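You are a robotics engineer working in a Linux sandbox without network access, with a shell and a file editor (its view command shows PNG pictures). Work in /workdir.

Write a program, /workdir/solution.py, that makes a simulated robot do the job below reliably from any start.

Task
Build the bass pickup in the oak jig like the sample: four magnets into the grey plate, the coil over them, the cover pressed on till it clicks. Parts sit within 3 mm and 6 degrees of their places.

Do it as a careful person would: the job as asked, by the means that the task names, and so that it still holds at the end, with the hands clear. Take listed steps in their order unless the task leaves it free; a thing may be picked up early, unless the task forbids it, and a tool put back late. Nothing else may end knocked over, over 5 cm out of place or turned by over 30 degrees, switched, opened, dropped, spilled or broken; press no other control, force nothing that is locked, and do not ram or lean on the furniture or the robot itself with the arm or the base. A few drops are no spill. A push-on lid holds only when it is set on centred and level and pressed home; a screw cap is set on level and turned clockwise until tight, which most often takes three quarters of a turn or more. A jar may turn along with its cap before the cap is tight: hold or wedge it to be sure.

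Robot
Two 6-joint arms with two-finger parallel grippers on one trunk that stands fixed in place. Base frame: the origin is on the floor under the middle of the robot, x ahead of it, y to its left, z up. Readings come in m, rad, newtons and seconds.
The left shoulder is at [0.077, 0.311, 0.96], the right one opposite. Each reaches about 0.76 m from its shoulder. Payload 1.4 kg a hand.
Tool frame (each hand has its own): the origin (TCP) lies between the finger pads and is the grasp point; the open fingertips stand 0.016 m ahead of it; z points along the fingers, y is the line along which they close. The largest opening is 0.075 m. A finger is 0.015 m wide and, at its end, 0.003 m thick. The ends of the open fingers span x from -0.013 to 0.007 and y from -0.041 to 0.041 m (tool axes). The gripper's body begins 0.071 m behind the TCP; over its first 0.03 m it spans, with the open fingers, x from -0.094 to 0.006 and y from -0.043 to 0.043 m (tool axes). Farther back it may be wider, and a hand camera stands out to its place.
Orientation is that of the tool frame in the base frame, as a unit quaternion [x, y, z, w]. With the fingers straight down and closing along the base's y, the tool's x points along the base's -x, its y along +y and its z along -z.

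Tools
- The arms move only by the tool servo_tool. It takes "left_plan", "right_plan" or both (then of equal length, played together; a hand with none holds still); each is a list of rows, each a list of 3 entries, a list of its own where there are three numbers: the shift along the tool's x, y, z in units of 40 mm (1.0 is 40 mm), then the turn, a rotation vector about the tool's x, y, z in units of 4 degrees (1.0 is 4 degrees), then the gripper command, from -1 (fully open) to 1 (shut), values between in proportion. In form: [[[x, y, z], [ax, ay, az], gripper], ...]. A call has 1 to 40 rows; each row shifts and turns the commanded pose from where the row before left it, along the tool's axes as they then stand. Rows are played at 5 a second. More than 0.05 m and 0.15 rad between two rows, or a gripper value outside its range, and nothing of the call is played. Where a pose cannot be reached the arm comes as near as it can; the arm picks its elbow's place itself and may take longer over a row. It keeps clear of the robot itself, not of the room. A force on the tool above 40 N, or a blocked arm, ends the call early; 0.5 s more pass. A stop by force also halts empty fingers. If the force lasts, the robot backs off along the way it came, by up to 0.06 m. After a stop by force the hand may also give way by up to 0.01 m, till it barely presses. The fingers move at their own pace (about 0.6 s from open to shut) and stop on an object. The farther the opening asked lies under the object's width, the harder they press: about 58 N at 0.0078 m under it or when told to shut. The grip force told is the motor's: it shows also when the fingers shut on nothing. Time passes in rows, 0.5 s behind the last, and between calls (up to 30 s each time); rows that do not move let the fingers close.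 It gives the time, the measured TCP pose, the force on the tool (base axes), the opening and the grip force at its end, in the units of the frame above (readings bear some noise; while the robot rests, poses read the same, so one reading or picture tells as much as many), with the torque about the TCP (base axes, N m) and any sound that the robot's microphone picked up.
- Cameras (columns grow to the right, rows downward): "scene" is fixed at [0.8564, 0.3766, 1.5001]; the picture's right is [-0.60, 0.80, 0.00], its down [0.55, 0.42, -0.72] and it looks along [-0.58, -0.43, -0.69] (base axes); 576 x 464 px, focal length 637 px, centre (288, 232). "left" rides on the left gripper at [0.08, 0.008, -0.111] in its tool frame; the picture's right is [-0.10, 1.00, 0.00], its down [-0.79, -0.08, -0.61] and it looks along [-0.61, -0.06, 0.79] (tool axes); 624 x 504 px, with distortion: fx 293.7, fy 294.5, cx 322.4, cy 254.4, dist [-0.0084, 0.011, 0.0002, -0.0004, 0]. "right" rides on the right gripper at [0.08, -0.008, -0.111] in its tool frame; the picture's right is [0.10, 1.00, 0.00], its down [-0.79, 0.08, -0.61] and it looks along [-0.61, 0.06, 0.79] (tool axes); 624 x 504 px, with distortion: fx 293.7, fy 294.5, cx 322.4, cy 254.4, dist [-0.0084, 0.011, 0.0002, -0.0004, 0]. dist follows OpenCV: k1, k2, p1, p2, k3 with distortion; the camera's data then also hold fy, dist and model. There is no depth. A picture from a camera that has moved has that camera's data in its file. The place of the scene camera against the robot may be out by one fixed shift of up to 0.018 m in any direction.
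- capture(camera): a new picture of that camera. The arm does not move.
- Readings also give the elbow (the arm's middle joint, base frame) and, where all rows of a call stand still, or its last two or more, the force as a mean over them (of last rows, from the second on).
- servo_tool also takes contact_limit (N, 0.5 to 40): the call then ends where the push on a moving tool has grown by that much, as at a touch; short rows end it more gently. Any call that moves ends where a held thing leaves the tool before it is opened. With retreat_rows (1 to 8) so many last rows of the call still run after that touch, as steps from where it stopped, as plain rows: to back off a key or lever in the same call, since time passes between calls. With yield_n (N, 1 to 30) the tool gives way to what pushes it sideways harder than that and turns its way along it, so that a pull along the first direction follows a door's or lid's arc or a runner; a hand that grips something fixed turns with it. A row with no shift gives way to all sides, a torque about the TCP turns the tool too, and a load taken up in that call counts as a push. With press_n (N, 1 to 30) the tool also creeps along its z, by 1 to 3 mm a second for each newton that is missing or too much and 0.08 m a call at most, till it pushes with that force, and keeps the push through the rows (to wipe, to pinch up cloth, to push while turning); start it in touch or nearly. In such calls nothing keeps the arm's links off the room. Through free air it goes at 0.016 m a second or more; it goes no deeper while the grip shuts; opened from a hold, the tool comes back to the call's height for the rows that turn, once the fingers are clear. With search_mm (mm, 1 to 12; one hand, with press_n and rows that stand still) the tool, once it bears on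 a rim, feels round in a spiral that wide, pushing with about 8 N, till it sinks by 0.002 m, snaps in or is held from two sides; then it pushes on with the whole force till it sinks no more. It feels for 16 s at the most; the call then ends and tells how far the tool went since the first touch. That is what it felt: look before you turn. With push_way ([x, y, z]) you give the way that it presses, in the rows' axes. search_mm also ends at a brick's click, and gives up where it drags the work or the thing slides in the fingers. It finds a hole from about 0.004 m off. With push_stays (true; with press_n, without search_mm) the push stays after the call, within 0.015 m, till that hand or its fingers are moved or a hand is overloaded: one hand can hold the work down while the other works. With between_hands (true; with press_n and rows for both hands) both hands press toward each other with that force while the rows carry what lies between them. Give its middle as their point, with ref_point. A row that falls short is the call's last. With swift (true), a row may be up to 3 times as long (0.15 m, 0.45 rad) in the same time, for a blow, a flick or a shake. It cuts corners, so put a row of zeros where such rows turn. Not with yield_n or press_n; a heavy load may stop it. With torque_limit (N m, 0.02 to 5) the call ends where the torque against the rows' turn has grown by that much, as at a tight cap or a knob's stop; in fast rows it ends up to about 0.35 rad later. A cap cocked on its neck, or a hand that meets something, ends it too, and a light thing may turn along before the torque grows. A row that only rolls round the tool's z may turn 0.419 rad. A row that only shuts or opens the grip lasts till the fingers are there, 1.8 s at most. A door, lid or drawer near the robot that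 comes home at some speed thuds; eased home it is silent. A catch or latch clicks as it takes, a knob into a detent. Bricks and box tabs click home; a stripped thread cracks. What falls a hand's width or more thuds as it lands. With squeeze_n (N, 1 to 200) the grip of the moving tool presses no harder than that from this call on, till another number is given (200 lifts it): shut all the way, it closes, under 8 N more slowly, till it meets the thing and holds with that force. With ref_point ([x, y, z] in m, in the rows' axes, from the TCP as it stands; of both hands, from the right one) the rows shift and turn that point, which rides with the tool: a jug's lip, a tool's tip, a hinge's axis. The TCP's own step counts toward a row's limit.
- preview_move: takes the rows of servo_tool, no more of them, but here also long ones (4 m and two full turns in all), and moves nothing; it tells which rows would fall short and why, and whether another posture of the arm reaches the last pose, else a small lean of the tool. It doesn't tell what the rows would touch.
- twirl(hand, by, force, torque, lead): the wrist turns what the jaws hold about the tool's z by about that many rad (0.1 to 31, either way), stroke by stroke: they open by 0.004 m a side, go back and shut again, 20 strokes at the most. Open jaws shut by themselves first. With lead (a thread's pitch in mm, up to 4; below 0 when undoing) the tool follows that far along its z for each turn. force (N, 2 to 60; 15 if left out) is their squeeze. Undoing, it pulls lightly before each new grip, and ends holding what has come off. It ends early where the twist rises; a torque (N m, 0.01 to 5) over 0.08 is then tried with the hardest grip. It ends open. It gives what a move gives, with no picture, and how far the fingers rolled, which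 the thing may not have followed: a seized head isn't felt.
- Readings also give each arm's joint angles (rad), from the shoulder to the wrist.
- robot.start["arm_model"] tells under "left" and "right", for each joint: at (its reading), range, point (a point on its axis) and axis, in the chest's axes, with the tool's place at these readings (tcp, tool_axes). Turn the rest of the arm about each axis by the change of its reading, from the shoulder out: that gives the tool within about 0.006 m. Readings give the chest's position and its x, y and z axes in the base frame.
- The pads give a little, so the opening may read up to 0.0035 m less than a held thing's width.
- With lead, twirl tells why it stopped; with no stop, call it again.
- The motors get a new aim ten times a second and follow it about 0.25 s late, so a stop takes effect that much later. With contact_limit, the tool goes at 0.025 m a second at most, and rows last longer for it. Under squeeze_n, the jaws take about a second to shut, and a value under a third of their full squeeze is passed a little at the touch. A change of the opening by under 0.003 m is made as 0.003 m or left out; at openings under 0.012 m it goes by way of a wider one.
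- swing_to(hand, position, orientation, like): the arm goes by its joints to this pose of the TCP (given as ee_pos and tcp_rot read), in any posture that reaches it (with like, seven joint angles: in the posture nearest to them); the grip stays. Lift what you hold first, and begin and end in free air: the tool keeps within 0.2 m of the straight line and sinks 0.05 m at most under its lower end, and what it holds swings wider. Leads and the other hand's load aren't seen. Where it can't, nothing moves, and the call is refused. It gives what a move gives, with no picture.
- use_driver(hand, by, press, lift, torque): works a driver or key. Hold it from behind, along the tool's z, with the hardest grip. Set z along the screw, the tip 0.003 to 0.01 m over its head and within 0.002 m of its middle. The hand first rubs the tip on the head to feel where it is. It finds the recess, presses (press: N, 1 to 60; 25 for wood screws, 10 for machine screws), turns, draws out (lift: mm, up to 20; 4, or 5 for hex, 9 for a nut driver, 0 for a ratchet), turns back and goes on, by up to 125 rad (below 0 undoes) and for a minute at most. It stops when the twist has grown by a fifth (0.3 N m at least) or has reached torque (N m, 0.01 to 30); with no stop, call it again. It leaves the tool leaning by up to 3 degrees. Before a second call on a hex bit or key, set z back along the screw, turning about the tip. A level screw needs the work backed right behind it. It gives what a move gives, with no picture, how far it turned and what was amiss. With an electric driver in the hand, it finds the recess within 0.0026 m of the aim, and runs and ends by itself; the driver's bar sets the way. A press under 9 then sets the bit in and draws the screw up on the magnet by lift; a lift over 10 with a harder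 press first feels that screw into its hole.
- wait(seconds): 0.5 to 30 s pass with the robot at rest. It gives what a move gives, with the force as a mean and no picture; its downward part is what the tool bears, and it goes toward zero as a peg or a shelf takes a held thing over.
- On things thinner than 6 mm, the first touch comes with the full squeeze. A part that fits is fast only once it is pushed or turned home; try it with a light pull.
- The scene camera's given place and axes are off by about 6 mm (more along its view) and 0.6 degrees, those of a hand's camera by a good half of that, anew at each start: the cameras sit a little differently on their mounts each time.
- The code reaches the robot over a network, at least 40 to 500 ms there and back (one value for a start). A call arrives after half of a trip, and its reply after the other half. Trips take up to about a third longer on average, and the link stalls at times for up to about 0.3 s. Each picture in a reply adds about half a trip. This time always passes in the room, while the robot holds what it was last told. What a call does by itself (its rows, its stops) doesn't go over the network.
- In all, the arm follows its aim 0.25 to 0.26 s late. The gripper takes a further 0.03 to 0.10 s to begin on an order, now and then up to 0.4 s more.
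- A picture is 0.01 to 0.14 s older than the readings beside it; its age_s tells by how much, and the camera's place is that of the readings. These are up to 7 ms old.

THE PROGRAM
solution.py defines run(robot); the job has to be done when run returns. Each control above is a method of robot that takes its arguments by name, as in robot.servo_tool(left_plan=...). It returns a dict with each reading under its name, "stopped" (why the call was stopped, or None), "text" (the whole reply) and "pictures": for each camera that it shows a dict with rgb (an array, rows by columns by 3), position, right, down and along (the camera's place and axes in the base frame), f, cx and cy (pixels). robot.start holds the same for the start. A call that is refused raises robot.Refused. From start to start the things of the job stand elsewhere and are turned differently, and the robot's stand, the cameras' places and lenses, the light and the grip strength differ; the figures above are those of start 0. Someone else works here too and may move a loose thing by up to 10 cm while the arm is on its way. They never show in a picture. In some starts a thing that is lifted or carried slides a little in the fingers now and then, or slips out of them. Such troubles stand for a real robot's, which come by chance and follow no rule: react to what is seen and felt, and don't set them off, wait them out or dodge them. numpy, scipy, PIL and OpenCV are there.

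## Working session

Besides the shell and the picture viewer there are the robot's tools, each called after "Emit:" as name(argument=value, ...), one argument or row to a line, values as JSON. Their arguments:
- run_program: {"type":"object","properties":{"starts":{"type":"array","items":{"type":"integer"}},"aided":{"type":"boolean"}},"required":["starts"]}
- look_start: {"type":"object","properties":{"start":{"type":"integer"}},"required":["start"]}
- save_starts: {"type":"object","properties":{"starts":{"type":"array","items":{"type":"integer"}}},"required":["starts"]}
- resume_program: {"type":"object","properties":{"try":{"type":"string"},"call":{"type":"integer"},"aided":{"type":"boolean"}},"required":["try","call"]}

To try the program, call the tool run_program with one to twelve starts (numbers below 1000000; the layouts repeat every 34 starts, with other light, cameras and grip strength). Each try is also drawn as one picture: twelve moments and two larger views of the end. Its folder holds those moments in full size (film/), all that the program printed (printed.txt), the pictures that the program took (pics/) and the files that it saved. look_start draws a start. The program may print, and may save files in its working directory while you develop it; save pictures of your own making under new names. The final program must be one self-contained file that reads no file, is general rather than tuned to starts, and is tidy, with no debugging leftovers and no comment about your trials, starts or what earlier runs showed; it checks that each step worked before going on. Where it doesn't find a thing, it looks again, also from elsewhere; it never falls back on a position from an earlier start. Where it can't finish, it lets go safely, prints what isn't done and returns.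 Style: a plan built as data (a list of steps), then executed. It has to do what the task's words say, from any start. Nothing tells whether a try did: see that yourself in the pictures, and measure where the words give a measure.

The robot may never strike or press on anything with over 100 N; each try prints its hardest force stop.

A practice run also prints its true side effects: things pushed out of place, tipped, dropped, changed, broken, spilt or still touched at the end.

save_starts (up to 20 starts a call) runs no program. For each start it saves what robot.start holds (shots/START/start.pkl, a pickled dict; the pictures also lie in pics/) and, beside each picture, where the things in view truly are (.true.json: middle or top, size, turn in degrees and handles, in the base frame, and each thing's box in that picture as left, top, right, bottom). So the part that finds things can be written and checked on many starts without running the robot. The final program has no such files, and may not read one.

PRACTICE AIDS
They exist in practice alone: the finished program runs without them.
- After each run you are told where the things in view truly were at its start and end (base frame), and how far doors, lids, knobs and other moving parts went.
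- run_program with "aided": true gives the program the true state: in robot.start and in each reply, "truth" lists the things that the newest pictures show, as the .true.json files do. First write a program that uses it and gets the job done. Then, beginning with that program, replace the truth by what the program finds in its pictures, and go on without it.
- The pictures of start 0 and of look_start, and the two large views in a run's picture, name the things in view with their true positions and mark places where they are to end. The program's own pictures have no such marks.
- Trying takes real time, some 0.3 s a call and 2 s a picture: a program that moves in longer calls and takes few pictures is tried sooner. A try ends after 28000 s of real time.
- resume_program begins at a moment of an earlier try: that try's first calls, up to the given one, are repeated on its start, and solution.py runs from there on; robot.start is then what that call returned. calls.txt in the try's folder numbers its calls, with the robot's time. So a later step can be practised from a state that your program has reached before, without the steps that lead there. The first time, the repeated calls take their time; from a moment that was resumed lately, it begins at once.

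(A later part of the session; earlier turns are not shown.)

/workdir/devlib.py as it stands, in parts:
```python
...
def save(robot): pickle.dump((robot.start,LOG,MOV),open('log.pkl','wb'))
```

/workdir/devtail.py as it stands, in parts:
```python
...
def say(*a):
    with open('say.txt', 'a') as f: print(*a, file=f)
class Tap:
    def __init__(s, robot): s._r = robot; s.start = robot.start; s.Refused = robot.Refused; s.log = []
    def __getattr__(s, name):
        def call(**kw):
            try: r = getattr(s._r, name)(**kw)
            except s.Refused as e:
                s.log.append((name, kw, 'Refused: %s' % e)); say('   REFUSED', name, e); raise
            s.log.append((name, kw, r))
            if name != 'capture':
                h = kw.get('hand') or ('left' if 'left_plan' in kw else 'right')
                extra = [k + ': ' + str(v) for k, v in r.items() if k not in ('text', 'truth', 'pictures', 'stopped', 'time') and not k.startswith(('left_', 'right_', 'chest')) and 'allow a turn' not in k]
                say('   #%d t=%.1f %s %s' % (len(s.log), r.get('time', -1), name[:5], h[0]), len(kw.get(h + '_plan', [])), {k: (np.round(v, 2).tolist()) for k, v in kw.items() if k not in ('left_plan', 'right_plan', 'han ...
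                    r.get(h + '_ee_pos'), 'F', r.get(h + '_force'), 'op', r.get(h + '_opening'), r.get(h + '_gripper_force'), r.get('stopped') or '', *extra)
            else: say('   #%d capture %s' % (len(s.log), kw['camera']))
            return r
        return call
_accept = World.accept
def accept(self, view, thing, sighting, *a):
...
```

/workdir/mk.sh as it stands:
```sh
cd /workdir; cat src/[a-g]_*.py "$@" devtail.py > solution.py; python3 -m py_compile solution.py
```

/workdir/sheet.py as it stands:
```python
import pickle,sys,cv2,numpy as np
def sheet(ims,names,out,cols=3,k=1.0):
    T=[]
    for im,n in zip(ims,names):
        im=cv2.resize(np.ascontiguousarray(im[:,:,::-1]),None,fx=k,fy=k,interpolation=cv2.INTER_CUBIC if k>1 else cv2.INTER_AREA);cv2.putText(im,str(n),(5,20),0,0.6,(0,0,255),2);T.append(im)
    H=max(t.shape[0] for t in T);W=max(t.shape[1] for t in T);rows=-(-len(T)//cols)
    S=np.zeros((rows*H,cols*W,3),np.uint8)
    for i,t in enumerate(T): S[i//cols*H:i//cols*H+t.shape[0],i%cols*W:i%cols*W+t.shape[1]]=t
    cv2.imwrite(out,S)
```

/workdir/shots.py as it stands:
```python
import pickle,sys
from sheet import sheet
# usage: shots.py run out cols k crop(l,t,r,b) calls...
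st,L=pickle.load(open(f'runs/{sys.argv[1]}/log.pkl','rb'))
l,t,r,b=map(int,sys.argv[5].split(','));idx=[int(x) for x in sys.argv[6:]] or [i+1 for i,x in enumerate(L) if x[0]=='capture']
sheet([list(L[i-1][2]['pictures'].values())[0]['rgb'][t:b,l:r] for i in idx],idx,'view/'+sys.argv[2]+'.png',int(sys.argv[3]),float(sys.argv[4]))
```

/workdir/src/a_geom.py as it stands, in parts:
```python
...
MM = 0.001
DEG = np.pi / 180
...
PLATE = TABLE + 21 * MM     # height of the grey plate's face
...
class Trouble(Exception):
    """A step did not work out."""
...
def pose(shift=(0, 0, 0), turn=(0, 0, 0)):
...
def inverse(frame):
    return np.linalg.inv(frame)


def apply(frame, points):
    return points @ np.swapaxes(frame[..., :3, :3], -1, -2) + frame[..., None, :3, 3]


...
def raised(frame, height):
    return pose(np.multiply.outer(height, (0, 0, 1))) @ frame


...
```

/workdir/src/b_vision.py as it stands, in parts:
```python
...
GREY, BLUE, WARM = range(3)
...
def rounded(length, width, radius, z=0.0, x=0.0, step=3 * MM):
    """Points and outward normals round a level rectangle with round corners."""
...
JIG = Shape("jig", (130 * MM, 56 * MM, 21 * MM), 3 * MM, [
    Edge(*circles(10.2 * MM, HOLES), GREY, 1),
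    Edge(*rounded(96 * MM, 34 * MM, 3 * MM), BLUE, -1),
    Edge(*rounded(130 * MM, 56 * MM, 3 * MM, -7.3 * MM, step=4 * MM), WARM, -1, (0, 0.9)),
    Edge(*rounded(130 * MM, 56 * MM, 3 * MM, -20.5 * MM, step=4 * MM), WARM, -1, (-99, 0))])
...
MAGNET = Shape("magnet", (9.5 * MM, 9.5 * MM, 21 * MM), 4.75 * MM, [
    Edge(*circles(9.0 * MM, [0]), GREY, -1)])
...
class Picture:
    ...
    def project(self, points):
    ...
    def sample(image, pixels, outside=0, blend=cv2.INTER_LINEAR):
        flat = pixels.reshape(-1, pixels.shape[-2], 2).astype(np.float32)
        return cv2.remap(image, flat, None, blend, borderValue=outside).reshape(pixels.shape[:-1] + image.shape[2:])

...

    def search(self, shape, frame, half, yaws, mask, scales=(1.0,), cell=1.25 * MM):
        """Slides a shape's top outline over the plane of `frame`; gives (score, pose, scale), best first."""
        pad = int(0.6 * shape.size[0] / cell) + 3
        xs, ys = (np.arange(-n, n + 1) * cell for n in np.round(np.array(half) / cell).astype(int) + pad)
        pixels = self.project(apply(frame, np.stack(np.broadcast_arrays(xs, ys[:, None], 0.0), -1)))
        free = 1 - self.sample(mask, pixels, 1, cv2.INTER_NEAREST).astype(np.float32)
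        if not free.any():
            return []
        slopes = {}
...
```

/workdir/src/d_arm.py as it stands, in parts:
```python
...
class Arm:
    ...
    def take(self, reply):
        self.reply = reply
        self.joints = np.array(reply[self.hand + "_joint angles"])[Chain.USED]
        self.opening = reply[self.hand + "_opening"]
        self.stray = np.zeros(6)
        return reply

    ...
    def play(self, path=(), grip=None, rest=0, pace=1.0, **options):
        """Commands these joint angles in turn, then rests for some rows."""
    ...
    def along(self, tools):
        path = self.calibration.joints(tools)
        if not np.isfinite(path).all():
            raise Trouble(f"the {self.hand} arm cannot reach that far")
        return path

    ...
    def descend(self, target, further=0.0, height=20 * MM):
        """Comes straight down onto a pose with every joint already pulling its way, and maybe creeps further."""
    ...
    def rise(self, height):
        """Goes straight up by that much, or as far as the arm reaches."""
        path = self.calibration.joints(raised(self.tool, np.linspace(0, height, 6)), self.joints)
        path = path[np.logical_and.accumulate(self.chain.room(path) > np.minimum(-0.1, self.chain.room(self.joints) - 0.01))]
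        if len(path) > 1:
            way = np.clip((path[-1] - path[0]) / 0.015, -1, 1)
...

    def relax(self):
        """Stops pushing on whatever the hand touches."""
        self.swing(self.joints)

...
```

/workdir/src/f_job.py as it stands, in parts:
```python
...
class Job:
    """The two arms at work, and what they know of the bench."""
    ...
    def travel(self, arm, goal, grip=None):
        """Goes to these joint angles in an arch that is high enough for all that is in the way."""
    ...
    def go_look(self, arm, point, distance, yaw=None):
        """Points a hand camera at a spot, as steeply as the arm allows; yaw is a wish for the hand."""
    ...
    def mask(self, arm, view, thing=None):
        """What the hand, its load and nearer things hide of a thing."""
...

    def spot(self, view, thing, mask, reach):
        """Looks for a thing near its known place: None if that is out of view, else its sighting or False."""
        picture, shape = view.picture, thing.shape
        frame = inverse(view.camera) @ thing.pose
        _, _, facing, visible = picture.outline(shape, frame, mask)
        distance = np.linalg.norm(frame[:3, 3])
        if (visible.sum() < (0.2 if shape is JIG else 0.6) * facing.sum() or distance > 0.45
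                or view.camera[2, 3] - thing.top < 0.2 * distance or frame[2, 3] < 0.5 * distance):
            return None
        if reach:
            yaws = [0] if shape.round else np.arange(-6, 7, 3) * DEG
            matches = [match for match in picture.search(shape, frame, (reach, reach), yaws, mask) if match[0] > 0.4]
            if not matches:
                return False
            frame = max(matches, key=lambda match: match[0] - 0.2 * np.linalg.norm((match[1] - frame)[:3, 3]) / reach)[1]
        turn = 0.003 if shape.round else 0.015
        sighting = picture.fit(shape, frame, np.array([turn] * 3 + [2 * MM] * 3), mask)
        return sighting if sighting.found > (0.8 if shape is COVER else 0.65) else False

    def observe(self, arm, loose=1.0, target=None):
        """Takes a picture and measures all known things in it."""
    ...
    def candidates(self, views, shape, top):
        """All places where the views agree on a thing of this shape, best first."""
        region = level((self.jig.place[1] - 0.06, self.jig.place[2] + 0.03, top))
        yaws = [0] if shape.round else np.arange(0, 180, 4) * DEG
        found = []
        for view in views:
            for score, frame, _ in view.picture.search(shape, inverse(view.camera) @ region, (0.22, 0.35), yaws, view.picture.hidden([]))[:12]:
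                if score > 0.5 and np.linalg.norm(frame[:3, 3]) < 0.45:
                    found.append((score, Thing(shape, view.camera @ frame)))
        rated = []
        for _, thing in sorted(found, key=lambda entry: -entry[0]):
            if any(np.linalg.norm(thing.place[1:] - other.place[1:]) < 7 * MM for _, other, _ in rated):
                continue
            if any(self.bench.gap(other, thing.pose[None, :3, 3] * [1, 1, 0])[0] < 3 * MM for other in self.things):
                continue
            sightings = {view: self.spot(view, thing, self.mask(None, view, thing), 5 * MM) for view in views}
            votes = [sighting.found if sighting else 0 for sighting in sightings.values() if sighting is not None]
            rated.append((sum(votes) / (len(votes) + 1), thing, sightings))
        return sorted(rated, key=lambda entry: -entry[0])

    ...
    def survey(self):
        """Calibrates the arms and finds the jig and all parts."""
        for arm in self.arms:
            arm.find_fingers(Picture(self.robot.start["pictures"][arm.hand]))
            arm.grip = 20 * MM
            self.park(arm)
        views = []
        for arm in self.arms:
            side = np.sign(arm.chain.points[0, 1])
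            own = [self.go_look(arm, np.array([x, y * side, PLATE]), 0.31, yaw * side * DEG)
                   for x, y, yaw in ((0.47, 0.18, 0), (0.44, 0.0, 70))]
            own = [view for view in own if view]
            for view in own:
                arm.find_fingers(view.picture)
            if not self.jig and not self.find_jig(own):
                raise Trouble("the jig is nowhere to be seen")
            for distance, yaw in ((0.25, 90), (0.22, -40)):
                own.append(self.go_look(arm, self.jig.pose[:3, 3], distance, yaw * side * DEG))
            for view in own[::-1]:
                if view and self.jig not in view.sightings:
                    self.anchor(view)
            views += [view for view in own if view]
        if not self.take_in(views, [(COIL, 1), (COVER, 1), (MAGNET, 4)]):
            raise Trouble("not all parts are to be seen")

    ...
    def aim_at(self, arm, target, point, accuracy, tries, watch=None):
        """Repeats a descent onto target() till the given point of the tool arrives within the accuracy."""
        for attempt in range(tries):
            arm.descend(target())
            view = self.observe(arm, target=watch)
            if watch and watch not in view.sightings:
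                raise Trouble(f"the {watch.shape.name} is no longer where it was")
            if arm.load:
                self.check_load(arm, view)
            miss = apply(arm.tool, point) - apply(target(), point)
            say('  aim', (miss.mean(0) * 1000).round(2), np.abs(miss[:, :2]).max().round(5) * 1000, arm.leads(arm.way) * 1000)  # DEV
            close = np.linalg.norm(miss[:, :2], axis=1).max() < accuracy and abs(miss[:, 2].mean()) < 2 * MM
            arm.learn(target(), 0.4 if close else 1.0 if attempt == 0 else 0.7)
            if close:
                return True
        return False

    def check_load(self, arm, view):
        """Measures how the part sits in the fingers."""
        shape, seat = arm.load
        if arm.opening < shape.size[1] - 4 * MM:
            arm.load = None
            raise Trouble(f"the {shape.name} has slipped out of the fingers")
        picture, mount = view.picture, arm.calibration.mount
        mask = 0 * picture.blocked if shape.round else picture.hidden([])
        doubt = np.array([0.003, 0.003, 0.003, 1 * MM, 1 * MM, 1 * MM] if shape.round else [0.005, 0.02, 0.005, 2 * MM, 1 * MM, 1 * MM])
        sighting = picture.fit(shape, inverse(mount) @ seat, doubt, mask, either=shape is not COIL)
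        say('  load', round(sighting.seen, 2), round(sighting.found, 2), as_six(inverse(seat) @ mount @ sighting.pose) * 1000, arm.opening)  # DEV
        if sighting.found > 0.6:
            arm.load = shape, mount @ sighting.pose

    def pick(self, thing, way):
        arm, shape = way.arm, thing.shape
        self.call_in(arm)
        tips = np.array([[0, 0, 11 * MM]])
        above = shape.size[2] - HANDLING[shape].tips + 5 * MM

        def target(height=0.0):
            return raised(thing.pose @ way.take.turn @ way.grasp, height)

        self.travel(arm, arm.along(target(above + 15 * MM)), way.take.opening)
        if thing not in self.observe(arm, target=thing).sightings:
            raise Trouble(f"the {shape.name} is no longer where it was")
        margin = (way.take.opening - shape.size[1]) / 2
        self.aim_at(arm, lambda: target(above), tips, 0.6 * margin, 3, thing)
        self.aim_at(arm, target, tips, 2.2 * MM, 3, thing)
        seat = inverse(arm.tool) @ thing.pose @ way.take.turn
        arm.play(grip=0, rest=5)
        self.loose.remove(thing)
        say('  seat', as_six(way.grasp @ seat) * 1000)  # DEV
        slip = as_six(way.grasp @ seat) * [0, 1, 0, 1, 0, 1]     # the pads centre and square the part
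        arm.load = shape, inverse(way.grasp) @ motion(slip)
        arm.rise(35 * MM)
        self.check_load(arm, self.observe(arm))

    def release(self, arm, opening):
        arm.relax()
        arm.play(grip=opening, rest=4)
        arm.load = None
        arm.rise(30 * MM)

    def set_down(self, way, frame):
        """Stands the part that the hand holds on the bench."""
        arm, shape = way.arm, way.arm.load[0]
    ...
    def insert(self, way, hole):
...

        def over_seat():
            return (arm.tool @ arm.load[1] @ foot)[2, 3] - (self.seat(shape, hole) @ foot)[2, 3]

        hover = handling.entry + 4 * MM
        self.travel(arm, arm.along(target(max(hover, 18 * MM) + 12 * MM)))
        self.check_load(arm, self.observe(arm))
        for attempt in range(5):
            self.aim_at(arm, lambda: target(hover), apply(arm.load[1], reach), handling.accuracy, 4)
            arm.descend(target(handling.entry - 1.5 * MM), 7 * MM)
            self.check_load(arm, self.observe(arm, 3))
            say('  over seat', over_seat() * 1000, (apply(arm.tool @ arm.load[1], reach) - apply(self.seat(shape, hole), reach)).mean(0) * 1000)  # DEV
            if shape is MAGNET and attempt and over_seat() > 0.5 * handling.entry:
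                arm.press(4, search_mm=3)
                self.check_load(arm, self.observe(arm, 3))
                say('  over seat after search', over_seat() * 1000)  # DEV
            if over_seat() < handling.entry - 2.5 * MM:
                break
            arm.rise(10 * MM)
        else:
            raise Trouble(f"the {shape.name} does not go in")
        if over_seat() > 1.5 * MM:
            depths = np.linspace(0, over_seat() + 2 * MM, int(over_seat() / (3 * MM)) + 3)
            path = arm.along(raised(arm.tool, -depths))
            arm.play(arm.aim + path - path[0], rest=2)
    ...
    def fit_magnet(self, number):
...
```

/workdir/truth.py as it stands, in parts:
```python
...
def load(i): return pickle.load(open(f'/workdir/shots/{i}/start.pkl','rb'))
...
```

```bash
cd /workdir && python3 - <<'EOF'
import re
p='src/b_vision.py';s=open(p).read()
s=s.replace('''    def search(self, shape, frame, half''','''    def bright_disc(self, frame):
        """Whether an evenly bright spot lies here on an evenly darker ground, as a magnet's end does on the bench."""
        inner, outer = (self.sample(self.channels[GREY], self.project(apply(frame, np.vstack(
            [rounded(size, size, size / 2, step=size / 4)[0] for size in sizes])))[None])
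            for sizes in ((7.2 * MM,), (15 * MM, 20 * MM)))
        step = np.median(inner) - np.median(outer)
        return step > 0.2 * np.median(outer) and np.percentile(inner, 10) - np.percentile(outer, 90) > 0.65 * step

    def search(self, shape, frame, half''').replace('''        inner, outer = (self.sample(self.channels[GREY], self.project(apply(frame, np.vstack(
            [rounded(size, size, size / 2, step=size / 4)[0] for size in sizes])))[None])
            for sizes in ((7.2 * MM,), (15 * MM, 20 * MM)))
''','''        rings = np.multiply.outer((1 * MM, 2.5 * MM, 7.5 * MM, 10 * MM), MAGNET.normals)
        inner, outer = np.split(self.sample(self.channels[GREY], self.project(apply(frame, rings))), 2)
''')
open(p,'w').write(s)
p='src/f_job.py';s=open(p).read()
s=s.replace('''            sightings = {view: self.spot(view, thing, self.mask(None, view, thing), 5 * MM) for view in views}
            votes = [sighting.found if sighting else 0 for sighting in sightings.values() if sighting is not None]
''','''            sightings = {view: self.spot(view, thing, self.mask(None, view, thing), 5 * MM, 0.9) for view in views}
            votes = [sighting.found if sighting and (shape is not MAGNET or view.picture.bright_disc(sighting.pose)) else 0
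                     for view, sighting in sightings.items() if sighting is not None]
''')
s=s.replace("def spot(self, view, thing, mask, reach):","def spot(self, view, thing, mask, reach, least=0.6):").replace("(0.2 if shape is JIG else 0.6)","(0.2 if shape is JIG else least)")
s=s.replace('''            own = [self.go_look(arm, np.array([x, y * side, PLATE]), 0.31, yaw * side * DEG)
                   for x, y, yaw in ((0.47, 0.18, 0), (0.44, 0.0, 70))]
''','''            own = [self.go_look(arm, np.array([x, y * side, PLATE]), 0.29, yaw * side * DEG)
                   for x, y, yaw in ((0.43, 0.28, -90), (0.41, 0.2, 0), (0.43, 0.12, 90), (0.43, 0.0, 70))]
''')
s=s.replace('''        seat = inverse(arm.tool) @ thing.pose @ way.take.turn
        arm.play(grip=0, rest=5)
        self.loose.remove(thing)
''','''        arm.relax()
        self.observe(arm, target=thing)
        arm.play(grip=0, rest=5)
        self.loose.remove(thing)
        view = self.observe(arm)
        seat = inverse(arm.tool) @ thing.pose @ way.take.turn
''').replace('''        arm.rise(35 * MM)
        self.check_load''','''        self.check_load(arm, view)
        arm.rise(35 * MM)
        self.check_load''').replace('''        if sighting.found > 0.6:
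            arm.load =''','''        if sighting.found > 0.6 and not shape.round:
            arm.load =''')
open(p,'w').write(s)
p='devtail.py';s=open(p).read()
s=s.replace('''            else: say('   #%d capture %s' % (len(s.log), kw['camera']))
''','''            else: say('   #%d capture %s' % (len(s.log), kw['camera']))
            now = {'%s %s y%d t%d' % (t['name'].split()[-1], [round(c * 1000) for c in t['centre']], t['yaw'], t['tilt']) for t in r.get('truth', []) if t['name'] in ('rod magnet', 'copper coil', 'black pickup cover', 'grey bobbin plate')}
            if name == 'capture' and now - s.known: say('     TRUE', *sorted(now - s.known)); s.known = {k for k in s.known if k in now or len(s.log) < 25} | now | s.first; s.first |= now if len(s.log) < 25 else set()
''').replace("s.log = []","s.log = []; s.known = set(); s.first = set()")
open(p,'w').write(s)
EOF
cat > x4.py <<'EOF'

def insert(self, way, hole):
    arm, shape = way.arm, way.arm.load[0]
    foot = pose((0, 0, -shape.size[2]))
    rng = np.random.default_rng(0)
    def seat(): return self.seat(shape, hole) @ foot @ way.put.turn
    def where(): return (inverse(seat()) @ arm.tool @ arm.load[1] @ foot)[:3, 3] * 1000
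    self.travel(arm, arm.along(raised(seat() @ inverse(arm.load[1] @ foot), 30 * MM)))
    self.check_load(arm, self.observe(arm))
    out = []
    for tilt, sweep in ((0, 0), (8, 0), (8, 1), (0, 1)):
        def target(height, off=(0, 0)):
            return seat() @ pose((*off, height), (0, tilt * DEG, 0)) @ inverse(arm.load[1] @ foot)
        self.aim_at(arm, lambda: target(9 * MM), (arm.load[1] @ foot)[None, :3, 3], 0.3 * MM, 3)
        for n in range(22):
            off = rng.uniform(-.5, .5, 2) * MM + [-1.5 * MM * sweep, 0]
            arm.descend(target(3.5 * MM, off), 4 * MM if sweep else 7 * MM)
            read = where()
            self.observe(arm, 3)
            landed = end = where()
            if sweep and landed[2] > 3:
                here = arm.tool
                path = arm.along(pose(np.outer(np.linspace(0, 12 * MM, 7), seat()[:3, 0])) @ here)
                arm.play(arm.aim + path - path[0], rest=2)
                self.observe(arm, 3)
                end = where()
            say('PECK', tilt, sweep, off * 1000, read, landed, end, arm.reply[arm.hand + '_force'])
            out.append((tilt, sweep, *off * 1000, *read, *landed, *end))
            arm.relax()
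            arm.rise(10 * MM)
        self.check_load(arm, self.observe(arm))
        np.save('pecks.npy', np.array(out))
    raise Trouble('done')
Job.insert = insert
def run(robot):
    job = Job(robot)
    job.survey()
    job.fit_magnet(0)
EOF
sh mk.sh x4.py
```

```text
(no output)
```

Emit:
run_program(
  starts=[113],
  aided=true,
)

```text
start 113: the program ran to its end; ended at 931 s after 549 calls; force stops 0; side effects: bp pole3 is still touched; picture: runs/017_start113/film.png
truly, at the start (base frame, m): copper coil middle [0.361, -0.045, 0.806], turned -68.0 degrees; rod magnet middle [0.466, 0.167, 0.81], turned 126.0 degrees; rod magnet middle [0.37, 0.103, 0.81], turned 46.0 degrees; rod magnet middle [0.321, 0.122, 0.81], turned 81.0 degrees; rod magnet middle [0.406, -0.213, 0.81], turned -103.0 degrees; black pickup cover middle [0.352, -0.225, 0.808], turned 95.0 degrees; mounted sample pickup middle [0.48, -0.25, 0.814], turned -90.0 degrees; grey bobbin plate middle [0.485, -0.1, 0.817], turned -90.0 degrees; ink pad lid middle [0.585, -0.165, 0.814], turned to -0.0 degrees (shut 0.0, open 115.0); black ink pad middle [0.587, -0.165, 0.806], turned -90.0 degrees; rubber stamp middle [0.6, -0.06, 0.839], turned -90.0 degrees; mahogany offcut middle [0.68, -0.29, 0.822], turned -90.0 degrees
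truly, at the end (base frame, m): copper coil middle [0.361, -0.045, 0.806], turned -68.0 degrees; rod magnet middle [0.466, 0.167, 0.81], turned 126.0 degrees; rod magnet middle [0.37, 0.103, 0.81], turned 46.0 degrees; rod magnet middle [0.321, 0.122, 0.81], turned 81.0 degrees; rod magnet middle [0.482, -0.072, 0.838], turned -95.0 degrees; black pickup cover middle [0.352, -0.225, 0.808], turned 95.0 degrees; grey bobbin plate middle [0.484, -0.1, 0.817], turned -90.0 degrees; rubber stamp middle [0.6, -0.06, 0.839], turned -90.0 degrees; ink pad lid middle [0.585, -0.165, 0.814], turned to -0.0 degrees (shut 0.0, open 115.0); black ink pad middle [0.587, -0.165, 0.806], turned -90.0 degrees; mounted sample pickup middle [0.48, -0.25, 0.814], turned -90.0 degrees; maple finish sample middle [0.67, 0.12, 0.806], turned -86.0 degrees; open wax tin middle [0.76, -0.05, 0.81], turned -105.0 degrees; sanding block middle [0.76, -0.16, 0.815], turned 0.0 degrees; mahogany offcut middle [0.68, -0.29, 0.822], turned -90.0 degrees; white index card middle [0.63, 0.26, 0.8], turned -90.0 degrees
truly, parts that move: ink pad lid turns from 0 (shut) to 115 (open) degrees: -0 at the start, -0 to -0 on the way, -0 at the end
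Traceback (most recent call last):
  File "solution.py", line 1299, in run
    try: _run(tap)
         ~~~~^^^^^
  File "solution.py", line 1264, in run
    job.fit_magnet(0)
    ~~~~~~~~~~~~~~^^^
  File "solution.py", line 1199, in fit_magnet
    self.fit(MAGNET, self.order[number])
    ~~~~~~~~^^^^^^^^^^^^^^^^^^^^^^^^^^^^
  File "solution.py", line 1183, in fit
    self.insert(way, hole)
    ~~~~~~~~~~~^^^^^^^^^^^
  File "solution.py", line 1259, in insert
    raise Trouble('done')
<run_path>.Trouble: done
```

```bash
cd /workdir && grep "^FIT\|seat\|load\|aim" runs/017_start113/say.txt | cut -c1-150 | head -30; python3 - <<'EOF'
import numpy as np
np.set_printoptions(precision=1,suppress=True,linewidth=200)
a=np.load('/workdir/runs/017_start113/pecks.npy')
for t,s in ((0,0),(8,0),(8,1),(0,1)):
    m=a[(a[:,0]==t)&(a[:,1]==s)]
    err=m[:,7:9]-m[:,2:4]
    print(t,s,'err mean',err.mean(0),'sd',err.std(0).round(2).tolist(),'pic-read',(m[:,7:10]-m[:,4:7]).mean(0),(m[:,7:10]-m[:,4:7]).std(0).round(2).tolist())
    print(' | '.join('%.1f %.1f %.1f'%tuple(r[7:10])+(' > %.1f %.1f %.1f'%tuple(r[10:13]) if s else '') for r in m))
EOF
```

```text
FIT magnet 3 right cost 0.78 -0.12 0.66 lean 19.999999999999996 yaws 110.000000045095 130.26656193702266 tilt 0.0 0.0235 0.0235
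  aim [-1.67 -2.99 -4.23] 2.99 [  4.  18.  12. -13. -10.   6.]
  aim [1.2  0.69 1.84] 1.2 [  8.64   9.75   3.41  -6.95 -10.62  11.13]
  aim [0.64 0.6  0.99] 0.64 [  9.14   9.73   7.38 -10.06  -9.78   8.67]
  seat [ 7.3   3.1   2.42 -0.42  1.04 -1.03]
  load 1.0 1.0 [-0.02  0.02  0.    0.13 -0.06 -0.23] 0.0081
  load 1.0 1.0 [-0.03  0.01  0.    0.09 -0.06 -0.23] 0.0081
  load 1.0 0.81 [ 0.    0.01  0.    0.38  0.01 -0.04] 0.0081
  load 1.0 0.75 [ 0.02  0.01  0.    0.3   0.14 -0.07] 0.0081
  aim [-1.56  1.78  1.79] 1.7799999999999998 [ 9.66 11.81  7.   -8.77 -8.22  7.94]
  load 1.0 0.69 [ 0.03  0.03  0.    0.29  0.2  -0.1 ] 0.0081
  aim [ 1.03  0.73 -0.99] 1.03 [  5.84  17.41   5.56 -10.5   -4.87   1.29]
  load 1.0 0.69 [ 0.03  0.01  0.    0.25  0.11 -0.11] 0.0081
  aim [ 0.61 -0.74  0.7 ] 0.74 [  4.96  10.56  14.06 -13.92  -7.76   0.16]
  load 1.0 0.69 [ 0.03  0.02  0.    0.22  0.17 -0.12] 0.0077
  load 1.0 0.75 [ 0.03  0.02  0.    0.27  0.22 -0.11] 0.0077
  aim [-0.23 -0.16  0.21] 0.23 [  6.78  10.87  15.89 -15.9   -6.78   1.45]
  load 1.0 0.75 [ 0.03  0.02  0.    0.15  0.25 -0.07] 0.0077
  load 1.0 0.75 [ 0.03  0.02  0.    0.17  0.26 -0.09] 0.0077
  aim [-0.67 -0.29  0.02] 0.67 [  6.99  11.8   14.9  -16.05  -6.01   4.79]
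  load 1.0 0.75 [ 0.03  0.02  0.    0.19  0.27 -0.09] 0.0077
  aim [-0.66 -0.09 -0.31] 0.66 [ 7.7  19.42  2.94 -8.13 -2.16 10.06]
  load 1.0 0.81 [ 0.03  0.02  0.    0.17  0.26 -0.09] 0.0077
  aim [-0.    0.68 -0.69] 0.68 [ 6.35 19.79  0.16 -6.71 -4.4   7.57]
  load 1.0 0.75 [ 0.03  0.02  0.    0.15  0.23 -0.08] 0.0077
  load 1.0 0.62 [ 0.03  0.01  0.    0.23  0.18 -0.13] 0.0077
  aim [0.28 0.32 2.36] 0.32 [  5.26  13.09   9.87 -14.18  10.     4.35]
  load 1.0 0.69 [ 0.01  0.02  0.    0.12  0.02 -0.25] 0.0077
  aim [ 0.52  0.87 -2.64] 0.87 [  5.42  16.37  13.88 -18.97  10.64   3.02]
  load 1.0 0.69 [ 0.01  0.02  0.    0.06 -0.01 -0.25] 0.0077
0 0 err mean [0.1 0.2] sd [0.33, 0.51] pic-read [-0.3 -0.   0. ] [0.6, 0.33, 0.27]
0.0 -0.4 -0.6 | 0.1 -0.4 -0.6 | 0.0 0.7 -1.0 | 0.1 -0.1 -0.6 | 0.8 0.0 -0.6 | 0.2 -0.3 -0.6 | 0.7 0.1 -0.9 | 0.5 0.3 -0.5 | -0.4 0.1 -0.6 | 0.2 0.2 -1.0 | -0.1 -0.3 -0.5 | 0.2 2.2 4.1 | 0.0 0.3 -1.0 | 0.4 0.3 -0.5 | 0.1 0.2 -0.7 | 0.8 0.1 -0.4 | -0.2 0.2 -0.4 | 0.1 0.7 -0.6 | 0.3 0.3 -0.7 | 0.3 0.2 -0.5 | 0.1 0.4 -0.5 | -0.1 -0.1 -0.5
8 0 err mean [-0. -0.] sd [0.22, 0.36] pic-read [-0.3  0.2  0.4] [0.37, 0.3, 0.19]
-0.1 -0.0 -0.1 | 0.0 0.1 0.0 | -0.2 0.2 0.0 | -0.1 0.1 0.2 | 0.1 0.1 0.0 | -0.1 0.2 0.2 | -0.2 0.0 -0.1 | -0.0 0.1 0.1 | -0.1 0.1 -0.0 | -0.1 -0.0 0.1 | -0.3 -0.1 0.0 | 0.0 0.1 0.3 | 0.0 0.1 0.2 | -0.0 0.0 0.2 | -0.0 0.0 0.2 | -0.0 0.0 0.3 | 0.0 0.1 0.3 | 0.0 0.1 0.1 | 0.1 0.0 0.5 | -0.1 0.1 0.3 | 0.1 0.0 0.4 | -0.1 -0.1 0.1
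8 1 err mean [ 0.7 -0.2] sd [0.71, 0.34] pic-read [ 0.3  0.2 -0.1] [0.62, 0.47, 0.32]
-2.2 -0.2 4.2 > 0.1 0.0 1.2 | -0.3 0.2 -0.0 > -0.3 0.2 -0.0 | -0.2 0.2 -0.2 > -0.2 0.2 -0.2 | -0.2 0.2 -0.1 > -0.2 0.2 -0.1 | -1.2 -0.3 3.3 > 0.0 0.0 0.6 | -2.3 -0.1 4.1 > 0.3 0.0 2.5 | -1.3 -0.9 4.4 > 0.0 0.0 0.5 | -0.3 -0.2 0.3 > -0.3 -0.2 0.3 | -0.6 0.1 0.2 > -0.6 0.1 0.2 | -0.5 -0.1 0.0 > -0.5 -0.1 0.0 | -0.3 0.2 -0.1 > -0.3 0.2 -0.1 | -0.2 -0.6 3.0 > -0.2 -0.6 3.0 | -1.0 -0.8 3.7 > 0.1 -0.0 0.8 | -1.9 -1.0 4.4 > 0.3 0.0 2.5 | -0.3 -0.2 1.0 > -0.3 -0.2 1.0 | -0.4 -0.3 0.1 > -0.4 -0.3 0.1 | -0.4 -0.4 0.1 > -0.4 -0.4 0.1 | -0.3 0.1 0.3 > -0.3 0.1 0.3 | -0.4 -0.4 0.2 > -0.4 -0.4 0.2 | -0.1 -0.0 0.0 > -0.1 -0.0 0.0 | -0.4 0.1 0.2 > -0.4 0.1 0.2 | -0.4 0.0 0.5 > -0.4 0.0 0.5
0 1 err mean [0.8 0.2] sd [0.9, 0.55] pic-read [ 0.4  0.1 -0.1] [0.96, 0.52, 0.39]
0.0 0.6 -0.6 > 0.0 0.6 -0.6 | -1.2 -0.1 3.9 > 0.7 0.1 0.4 | -1.6 0.5 4.6 > 0.7 0.0 1.6 | -1.3 0.6 4.0 > 1.0 -0.0 4.1 | -0.3 0.2 0.6 > -0.3 0.2 0.6 | -0.4 0.0 0.8 > -0.4 0.0 0.8 | -0.3 0.4 -1.1 > -0.3 0.4 -1.1 | 0.1 0.4 -0.6 > 0.1 0.4 -0.6 | 0.1 0.7 -0.6 > 0.1 0.7 -0.6 | -1.4 -1.6 4.2 > 0.7 0.1 2.8 | -3.5 -0.4 4.2 > 0.7 -0.0 3.1 | -2.4 0.7 4.1 > 1.5 0.1 4.3 | -0.5 -0.2 -0.5 > -0.5 -0.2 -0.5 | 0.2 0.5 -0.2 > 0.2 0.5 -0.2 | 0.2 0.4 -0.7 > 0.2 0.4 -0.7 | -0.3 0.0 2.4 > -0.3 0.0 2.4 | 0.1 -0.1 0.1 > 0.1 -0.1 0.1 | -0.4 0.2 -0.7 > -0.4 0.2 -0.7 | 0.1 0.6 -0.4 > 0.1 0.6 -0.4 | -1.2 1.0 4.0 > 0.8 0.1 2.0 | 0.1 -0.3 -0.6 > 0.1 -0.3 -0.6 | -1.5 1.6 4.7 > 0.9 0.8 4.6
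```

```bash
cd /workdir && python3 - <<'EOF'
p='src/f_job.py';s=open(p).read()
a=s.index("            if shape is MAGNET and attempt and over_seat()");b=s.index("            if over_seat() < handling.entry - 2.5")
s=s[:a]+s[b:]
s=s.replace('''            arm.rise(10 * MM)
        else:''','''            arm.relax()
            arm.rise(10 * MM)
        else:''').replace("handling.accuracy, 4)","handling.accuracy, 3)")
open(p,'w').write(s)
EOF
sh mk.sh
```

```text
(no output)
```

Emit:
run_program(
  starts=[113],
  aided=true,
)

```text
start 113: the program ran to its end; ended at 213 s after 100 calls; force stops 0; side effects: none; picture: runs/018_start113/film.png
truly, at the start (base frame, m): copper coil middle [0.361, -0.045, 0.806], turned -68.0 degrees; rod magnet middle [0.466, 0.167, 0.81], turned 126.0 degrees; rod magnet middle [0.37, 0.103, 0.81], turned 46.0 degrees; rod magnet middle [0.321, 0.122, 0.81], turned 81.0 degrees; rod magnet middle [0.406, -0.213, 0.81], turned -103.0 degrees; black pickup cover middle [0.352, -0.225, 0.808], turned 95.0 degrees; mounted sample pickup middle [0.48, -0.25, 0.814], turned -90.0 degrees; grey bobbin plate middle [0.485, -0.1, 0.817], turned -90.0 degrees; ink pad lid middle [0.585, -0.165, 0.814], turned to -0.0 degrees (shut 0.0, open 115.0); black ink pad middle [0.587, -0.165, 0.806], turned -90.0 degrees; rubber stamp middle [0.6, -0.06, 0.839], turned -90.0 degrees; mahogany offcut middle [0.68, -0.29, 0.822], turned -90.0 degrees
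truly, at the end (base frame, m): copper coil middle [0.361, -0.045, 0.806], turned -68.0 degrees; rod magnet middle [0.466, 0.167, 0.81], turned 126.0 degrees; rod magnet middle [0.37, 0.103, 0.81], turned 46.0 degrees; rod magnet middle [0.485, -0.09, 0.826], turned -148.0 degrees; rod magnet middle [0.485, -0.072, 0.826], turned -83.0 degrees; black pickup cover middle [0.352, -0.225, 0.808], turned 95.0 degrees; grey bobbin plate middle [0.485, -0.1, 0.817], turned -90.0 degrees; rubber stamp middle [0.6, -0.06, 0.839], turned -90.0 degrees; maple finish sample middle [0.67, 0.12, 0.806], turned -86.0 degrees; white index card middle [0.63, 0.26, 0.8], turned -90.0 degrees; ink pad lid middle [0.585, -0.165, 0.814], turned to -0.0 degrees (shut 0.0, open 115.0); black ink pad middle [0.587, -0.165, 0.806], turned -90.0 degrees; mounted sample pickup middle [0.48, -0.25, 0.814], turned -90.0 degrees; open wax tin middle [0.76, -0.05, 0.81], turned -105.0 degrees
truly, parts that move: ink pad lid turns from 0 (shut) to 115 (open) degrees: -0 at the start, -0 to -0 on the way, -0 at the end
Traceback (most recent call last):
  File "solution.py", line 1258, in run
    try: _run(tap)
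         ~~~~^^^^^
  File "solution.py", line 1220, in run
    job.fit_magnet(number)
    ~~~~~~~~~~~~~~^^^^^^^^
  File "solution.py", line 1196, in fit_magnet
    self.fit(MAGNET, self.order[number])
    ~~~~~~~~^^^^^^^^^^^^^^^^^^^^^^^^^^^^
  File "solution.py", line 1179, in fit
    self.pick(thing, way)
    ~~~~~~~~~^^^^^^^^^^^^
  File "solution.py", line 1086, in pick
    raise Trouble(f"the {shape.name} is no longer where it was")
<run_path>.Trouble: the magnet is no longer where it was
```

```bash
cd /workdir && grep -v "^   #\|^       \|aim\|load" runs/018_start113/say.txt | cut -c1-200 | head -50; tail -32 runs/018_start113/say.txt | head -18| cut -c1-200; python3 shots.py 018_start113 a 1 1.5 0,0,624,400 100
```

```text
     TRUE coil [361, -45, 806] y-68 t0 cover [352, -225, 808] y95 t0 magnet [321, 122, 810] y81 t0 magnet [370, 103, 810] y46 t0 magnet [406, -213, 810] y-103 t0 magnet [466, 167, 810] y126 t0 plate [
sample [(np.float64(0.64), array([  92.,  487., -250.])), (np.float64(0.5), array([  88.,  487., -231.])), (np.float64(0.49), array([  92.,  487., -268.])), (0.0, array([  96.,  488., -286.]))]
coil [(np.float64(0.82), array([112., 355., -44.])), (np.float64(0.33), array([112., 351., -34.])), (np.float64(0.27), array([112., 360., -58.]))]
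cover [(np.float64(0.75), array([  96.,  345., -226.])), (np.float64(0.2), array([  96.,  343., -207.])), (0.0, array([  96.,  348., -244.])), (0.0, array([  96.,  349., -263.]))]
magnet [(np.float64(0.8), array([  0., 361., 102.])), (np.float64(0.72), array([  0., 314., 121.])), (np.float64(0.67), array([ -0., 459., 170.])), (np.float64(0.5), array([   0.,  399., -214.])), (0.
order [np.float64(0.70275419403686), np.float64(0.6958534908735503)]
direct [np.float64(0.81), np.float64(0.8), np.float64(0.9), np.float64(0.78)]
FIT magnet 3 right cost 0.78 -0.12 0.66 lean 19.999999999999996 yaws 109.99999998138968 130.5047383666287 tilt 0.0 0.0235 0.0235
     TRUE magnet [407, -212, 811] y-103 t0
  seat [ 4.07 -2.58  1.99 -0.31  0.95 -0.55]
     TRUE magnet [407, -212, 844] y-103 t0
     TRUE magnet [484, -68, 858] y-82 t0
     TRUE magnet [483, -70, 838] y-82 t0
     TRUE magnet [486, -71, 835] y-82 t0
     TRUE magnet [485, -71, 836] y-82 t0
     TRUE magnet [485, -72, 826] y-83 t0 plate [485, -101, 817] y-90 t0
  over seat -0.7036522826584513 [-0.04 -0.4  -0.7 ]
  fitted 3 True [28.32 -0.38 16.  ] -0.017895061272147794
direct [np.float64(0.76), np.float64(0.75), np.float64(1.83)]
FIT magnet 2 right cost 0.75 -0.07 0.77 lean 0.0 yaws 160.00001758505766 -69.73207265262965 tilt 0.0 0.0235 0.0235
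     TRUE magnet [321, 123, 811] y81 t0
  seat [0.97 0.48 4.66 0.49 0.41 1.05]
     TRUE magnet [321, 122, 845] y81 t0
     TRUE magnet [484, -89, 856] y-148 t0
     TRUE magnet [484, -92, 835] y-148 t0
     TRUE magnet [484, -92, 833] y-148 t0
     TRUE magnet [486, -91, 838] y-148 t1
     TRUE magnet [485, -90, 826] y-148 t0
  over seat -1.1051126751261409 [-0.17  0.56 -1.11]
  fitted 3 True [28.36  0.19 16.  ] 0.1727658664789383
  fitted 2 False [ 9.51 -0.03 16.  ] 5.786987718537088e-05
direct [np.float64(0.73), np.float64(1.83)]
FIT magnet 1 right cost 0.73 -0.06 0.76 lean 5.000000000000001 yaws 160.00004590647998 -69.92271445109913 tilt 0.0 0.0235 0.0235
Traceback (most recent call last):
  File "solution.py", line 1258, in run
    try: _run(tap)
  File "solution.py", line 1220, in run
    job.fit_magnet(number)
    ~~~~~~~~~~~~~~^^^^^^^^
  File "solution.py", line 1196, in fit_magnet
    self.fit(MAGNET, self.order[number])
    ~~~~~~~~^^^^^^^^^^^^^^^^^^^^^^^^^^^^
  File "solution.py", line 1179, in fit
    self.pick(thing, way)
    ~~~~~~~~~^^^^^^^^^^^^
  File "solution.py", line 1086, in pick
    raise Trouble(f"the {shape.name} is no longer where it was")
<run_path>.Trouble: the magnet is no longer where it was

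   #95 t=197.8 swing r 0  [0.4838, -0.0831, 0.8428] F [0.5, 0.1, -0.5] op 0.0077 50.5 
   #96 t=199.6 servo r 4  [0.4839, -0.0832, 0.8428] F [1.2, -0.1, 1.1] op 0.0239 0.1 
   #97 t=201.8 servo r 7  [0.4839, -0.0845, 0.8711] F [-0.6, -0.3, -2.6] op 0.0239 0.0 
   #98 capture right
       jig seen 0.68 found 1.00 ok dc 5.7 [-7.4 -2.3 -0.7 -1.  -0.2 -0.9] [ 90.1 473.7 -98.7]
       cover seen 1.00 found 1.00 ok dc 1.6 [-2.7 -4.3 -4.7  0.4 -0.3 -0.2] [  95.2  341.1 -224. ]
       magnet seen 1.00 found 0.69 ok dc 3.8 [ 0.  -0.1 -0.  -0.2 -0.4 -0.3] [ 90.3 473.5 -70.3]
  fitted 3 True [28.36  0.19 16.  ] 0.1727658664789383
  fitted 2 False [ 9.51 -0.03 16.  ] 5.786987718537088e-05
direct [np.float64(0.73), np.float64(1.83)]
FIT magnet 1 right cost 0.73 -0.06 0.76 lean 5.000000000000001 yaws 160.00004590647998 -69.92271445109913 tilt 0.0 0.0235 0.0235
   #99 t=212.7 servo r 40  [0.3634, 0.1158, 0.8611] F [1.2, 2.5, 0.9] op 0.0239 0.0 
   #100 capture right
       coil seen 0.66 found 0.99 ok dc 1.8 [-2.5  2.   0.8 -0.5  0.7 -1. ] [111.8 348.7 -43.9]
       magnet seen 1.00 found 1.00 ok dc 2.1 [-0.1  0.1  0.  -0.3  0.  -0.6] [  0.  455.  168.7]
Traceback (most recent call last):
  File "solution.py", line 1258, in run
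    try: _run(tap)
```

View /workdir/view/a.png

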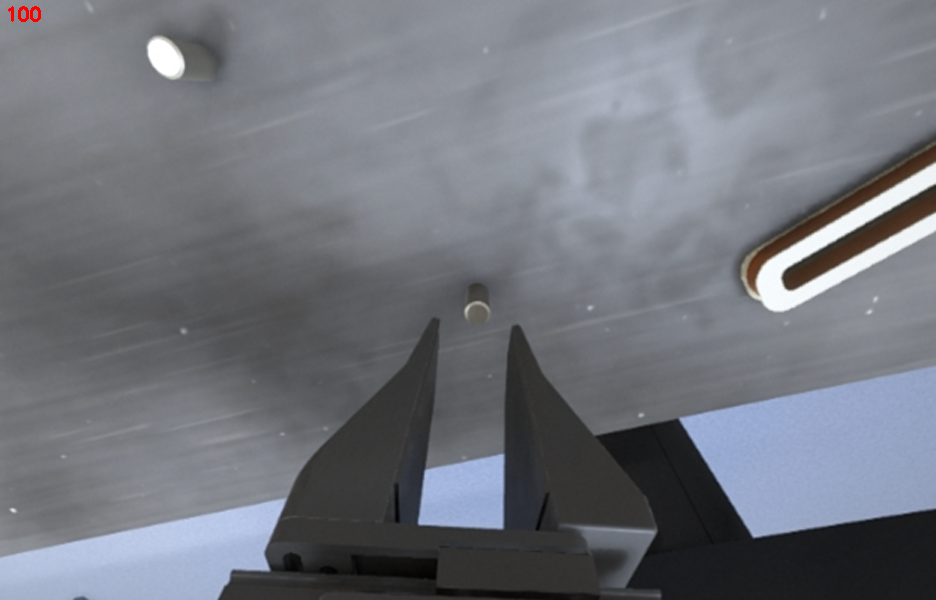

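```bash
cd /workdir && python3 - <<'EOF'
import pickle
st,L=pickle.load(open('runs/018_start113/log.pkl','rb'))
print([i+1 for i,x in enumerate(L) if x[0]=='capture'])
EOF
python3 shots.py 018_start113 a 4 4.5 270,165,370,275 100 98 94 92 89 75 72 62
```

```text
[6, 8, 10, 12, 14, 18, 20, 22, 24, 26, 30, 33, 36, 39, 41, 43, 45, 47, 50, 53, 56, 59, 63, 65, 68, 71, 74, 76, 78, 80, 82, 85, 88, 91, 94, 98, 100]Traceback (most recent call last):
  File "/workdir/shots.py", line 6, in <module>
    sheet([list(L[i-1][2]['pictures'].values())[0]['rgb'][t:b,l:r] for i in idx],idx,'view/'+sys.argv[2]+'.png',int(sys.argv[3]),float(sys.argv[4]))
           ~~~~~~~~~~~~~~~~~~~~~~~~~~~~~~~~~~~~^^^
IndexError: list index out of range
```

```bash
cd /workdir && python3 shots.py 018_start113 a 4 4.5 270,155,370,275 100 98 94 85 74 68 59 43
```

```text
(no output)
```

View /workdir/view/a.png

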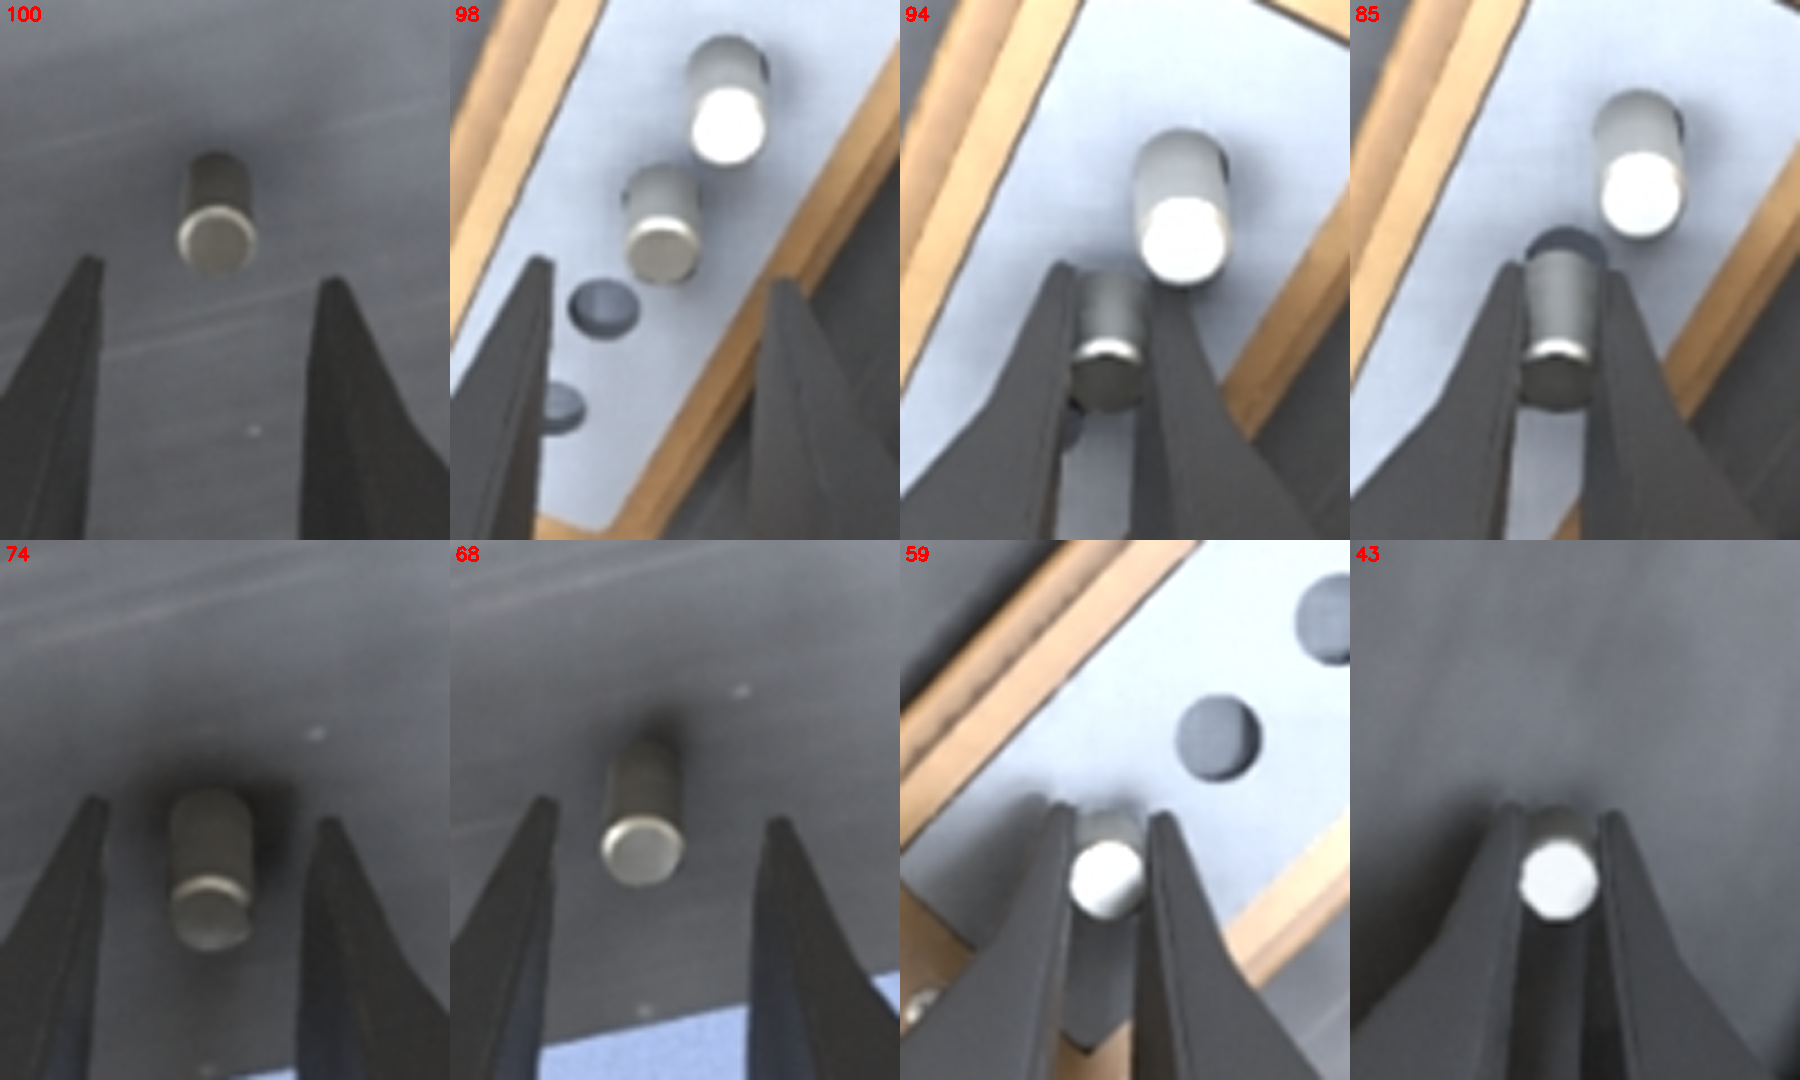

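```bash
cd /workdir && cat sheet.py && cat > t7.py <<'EOF'
import pickle,numpy as np,cv2
from sheet import sheet
ims=[];lab=[]
for run,calls in (('018_start113',(100,98,94,74,68,43)),('014_start4',(62,71,76,133,28,55))):
    st,L=pickle.load(open(f'runs/{run}/log.pkl','rb'))
    for c in calls:
        rgb=list(L[c-1][2]['pictures'].values())[0]['rgb'][155:275,270:370].astype(np.float32)
        t=np.log((rgb[...,0]+20)/(rgb[...,2]+20));t=t-np.median(t)
        ims.append(np.repeat(np.clip(128+t*600,0,255).astype(np.uint8)[...,None],3,2));lab.append(c)
sheet(ims,lab,'view/a.png',6,3)
EOF
python3 t7.py
```

```text
import pickle,sys,cv2,numpy as np
def sheet(ims,names,out,cols=3,k=1.0):
    T=[]
    for im,n in zip(ims,names):
        im=cv2.resize(np.ascontiguousarray(im[:,:,::-1]),None,fx=k,fy=k,interpolation=cv2.INTER_CUBIC if k>1 else cv2.INTER_AREA);cv2.putText(im,str(n),(5,20),0,0.6,(0,0,255),2);T.append(im)
    H=max(t.shape[0] for t in T);W=max(t.shape[1] for t in T);rows=-(-len(T)//cols)
    S=np.zeros((rows*H,cols*W,3),np.uint8)
    for i,t in enumerate(T): S[i//cols*H:i//cols*H+t.shape[0],i%cols*W:i%cols*W+t.shape[1]]=t
    cv2.imwrite(out,S)
```

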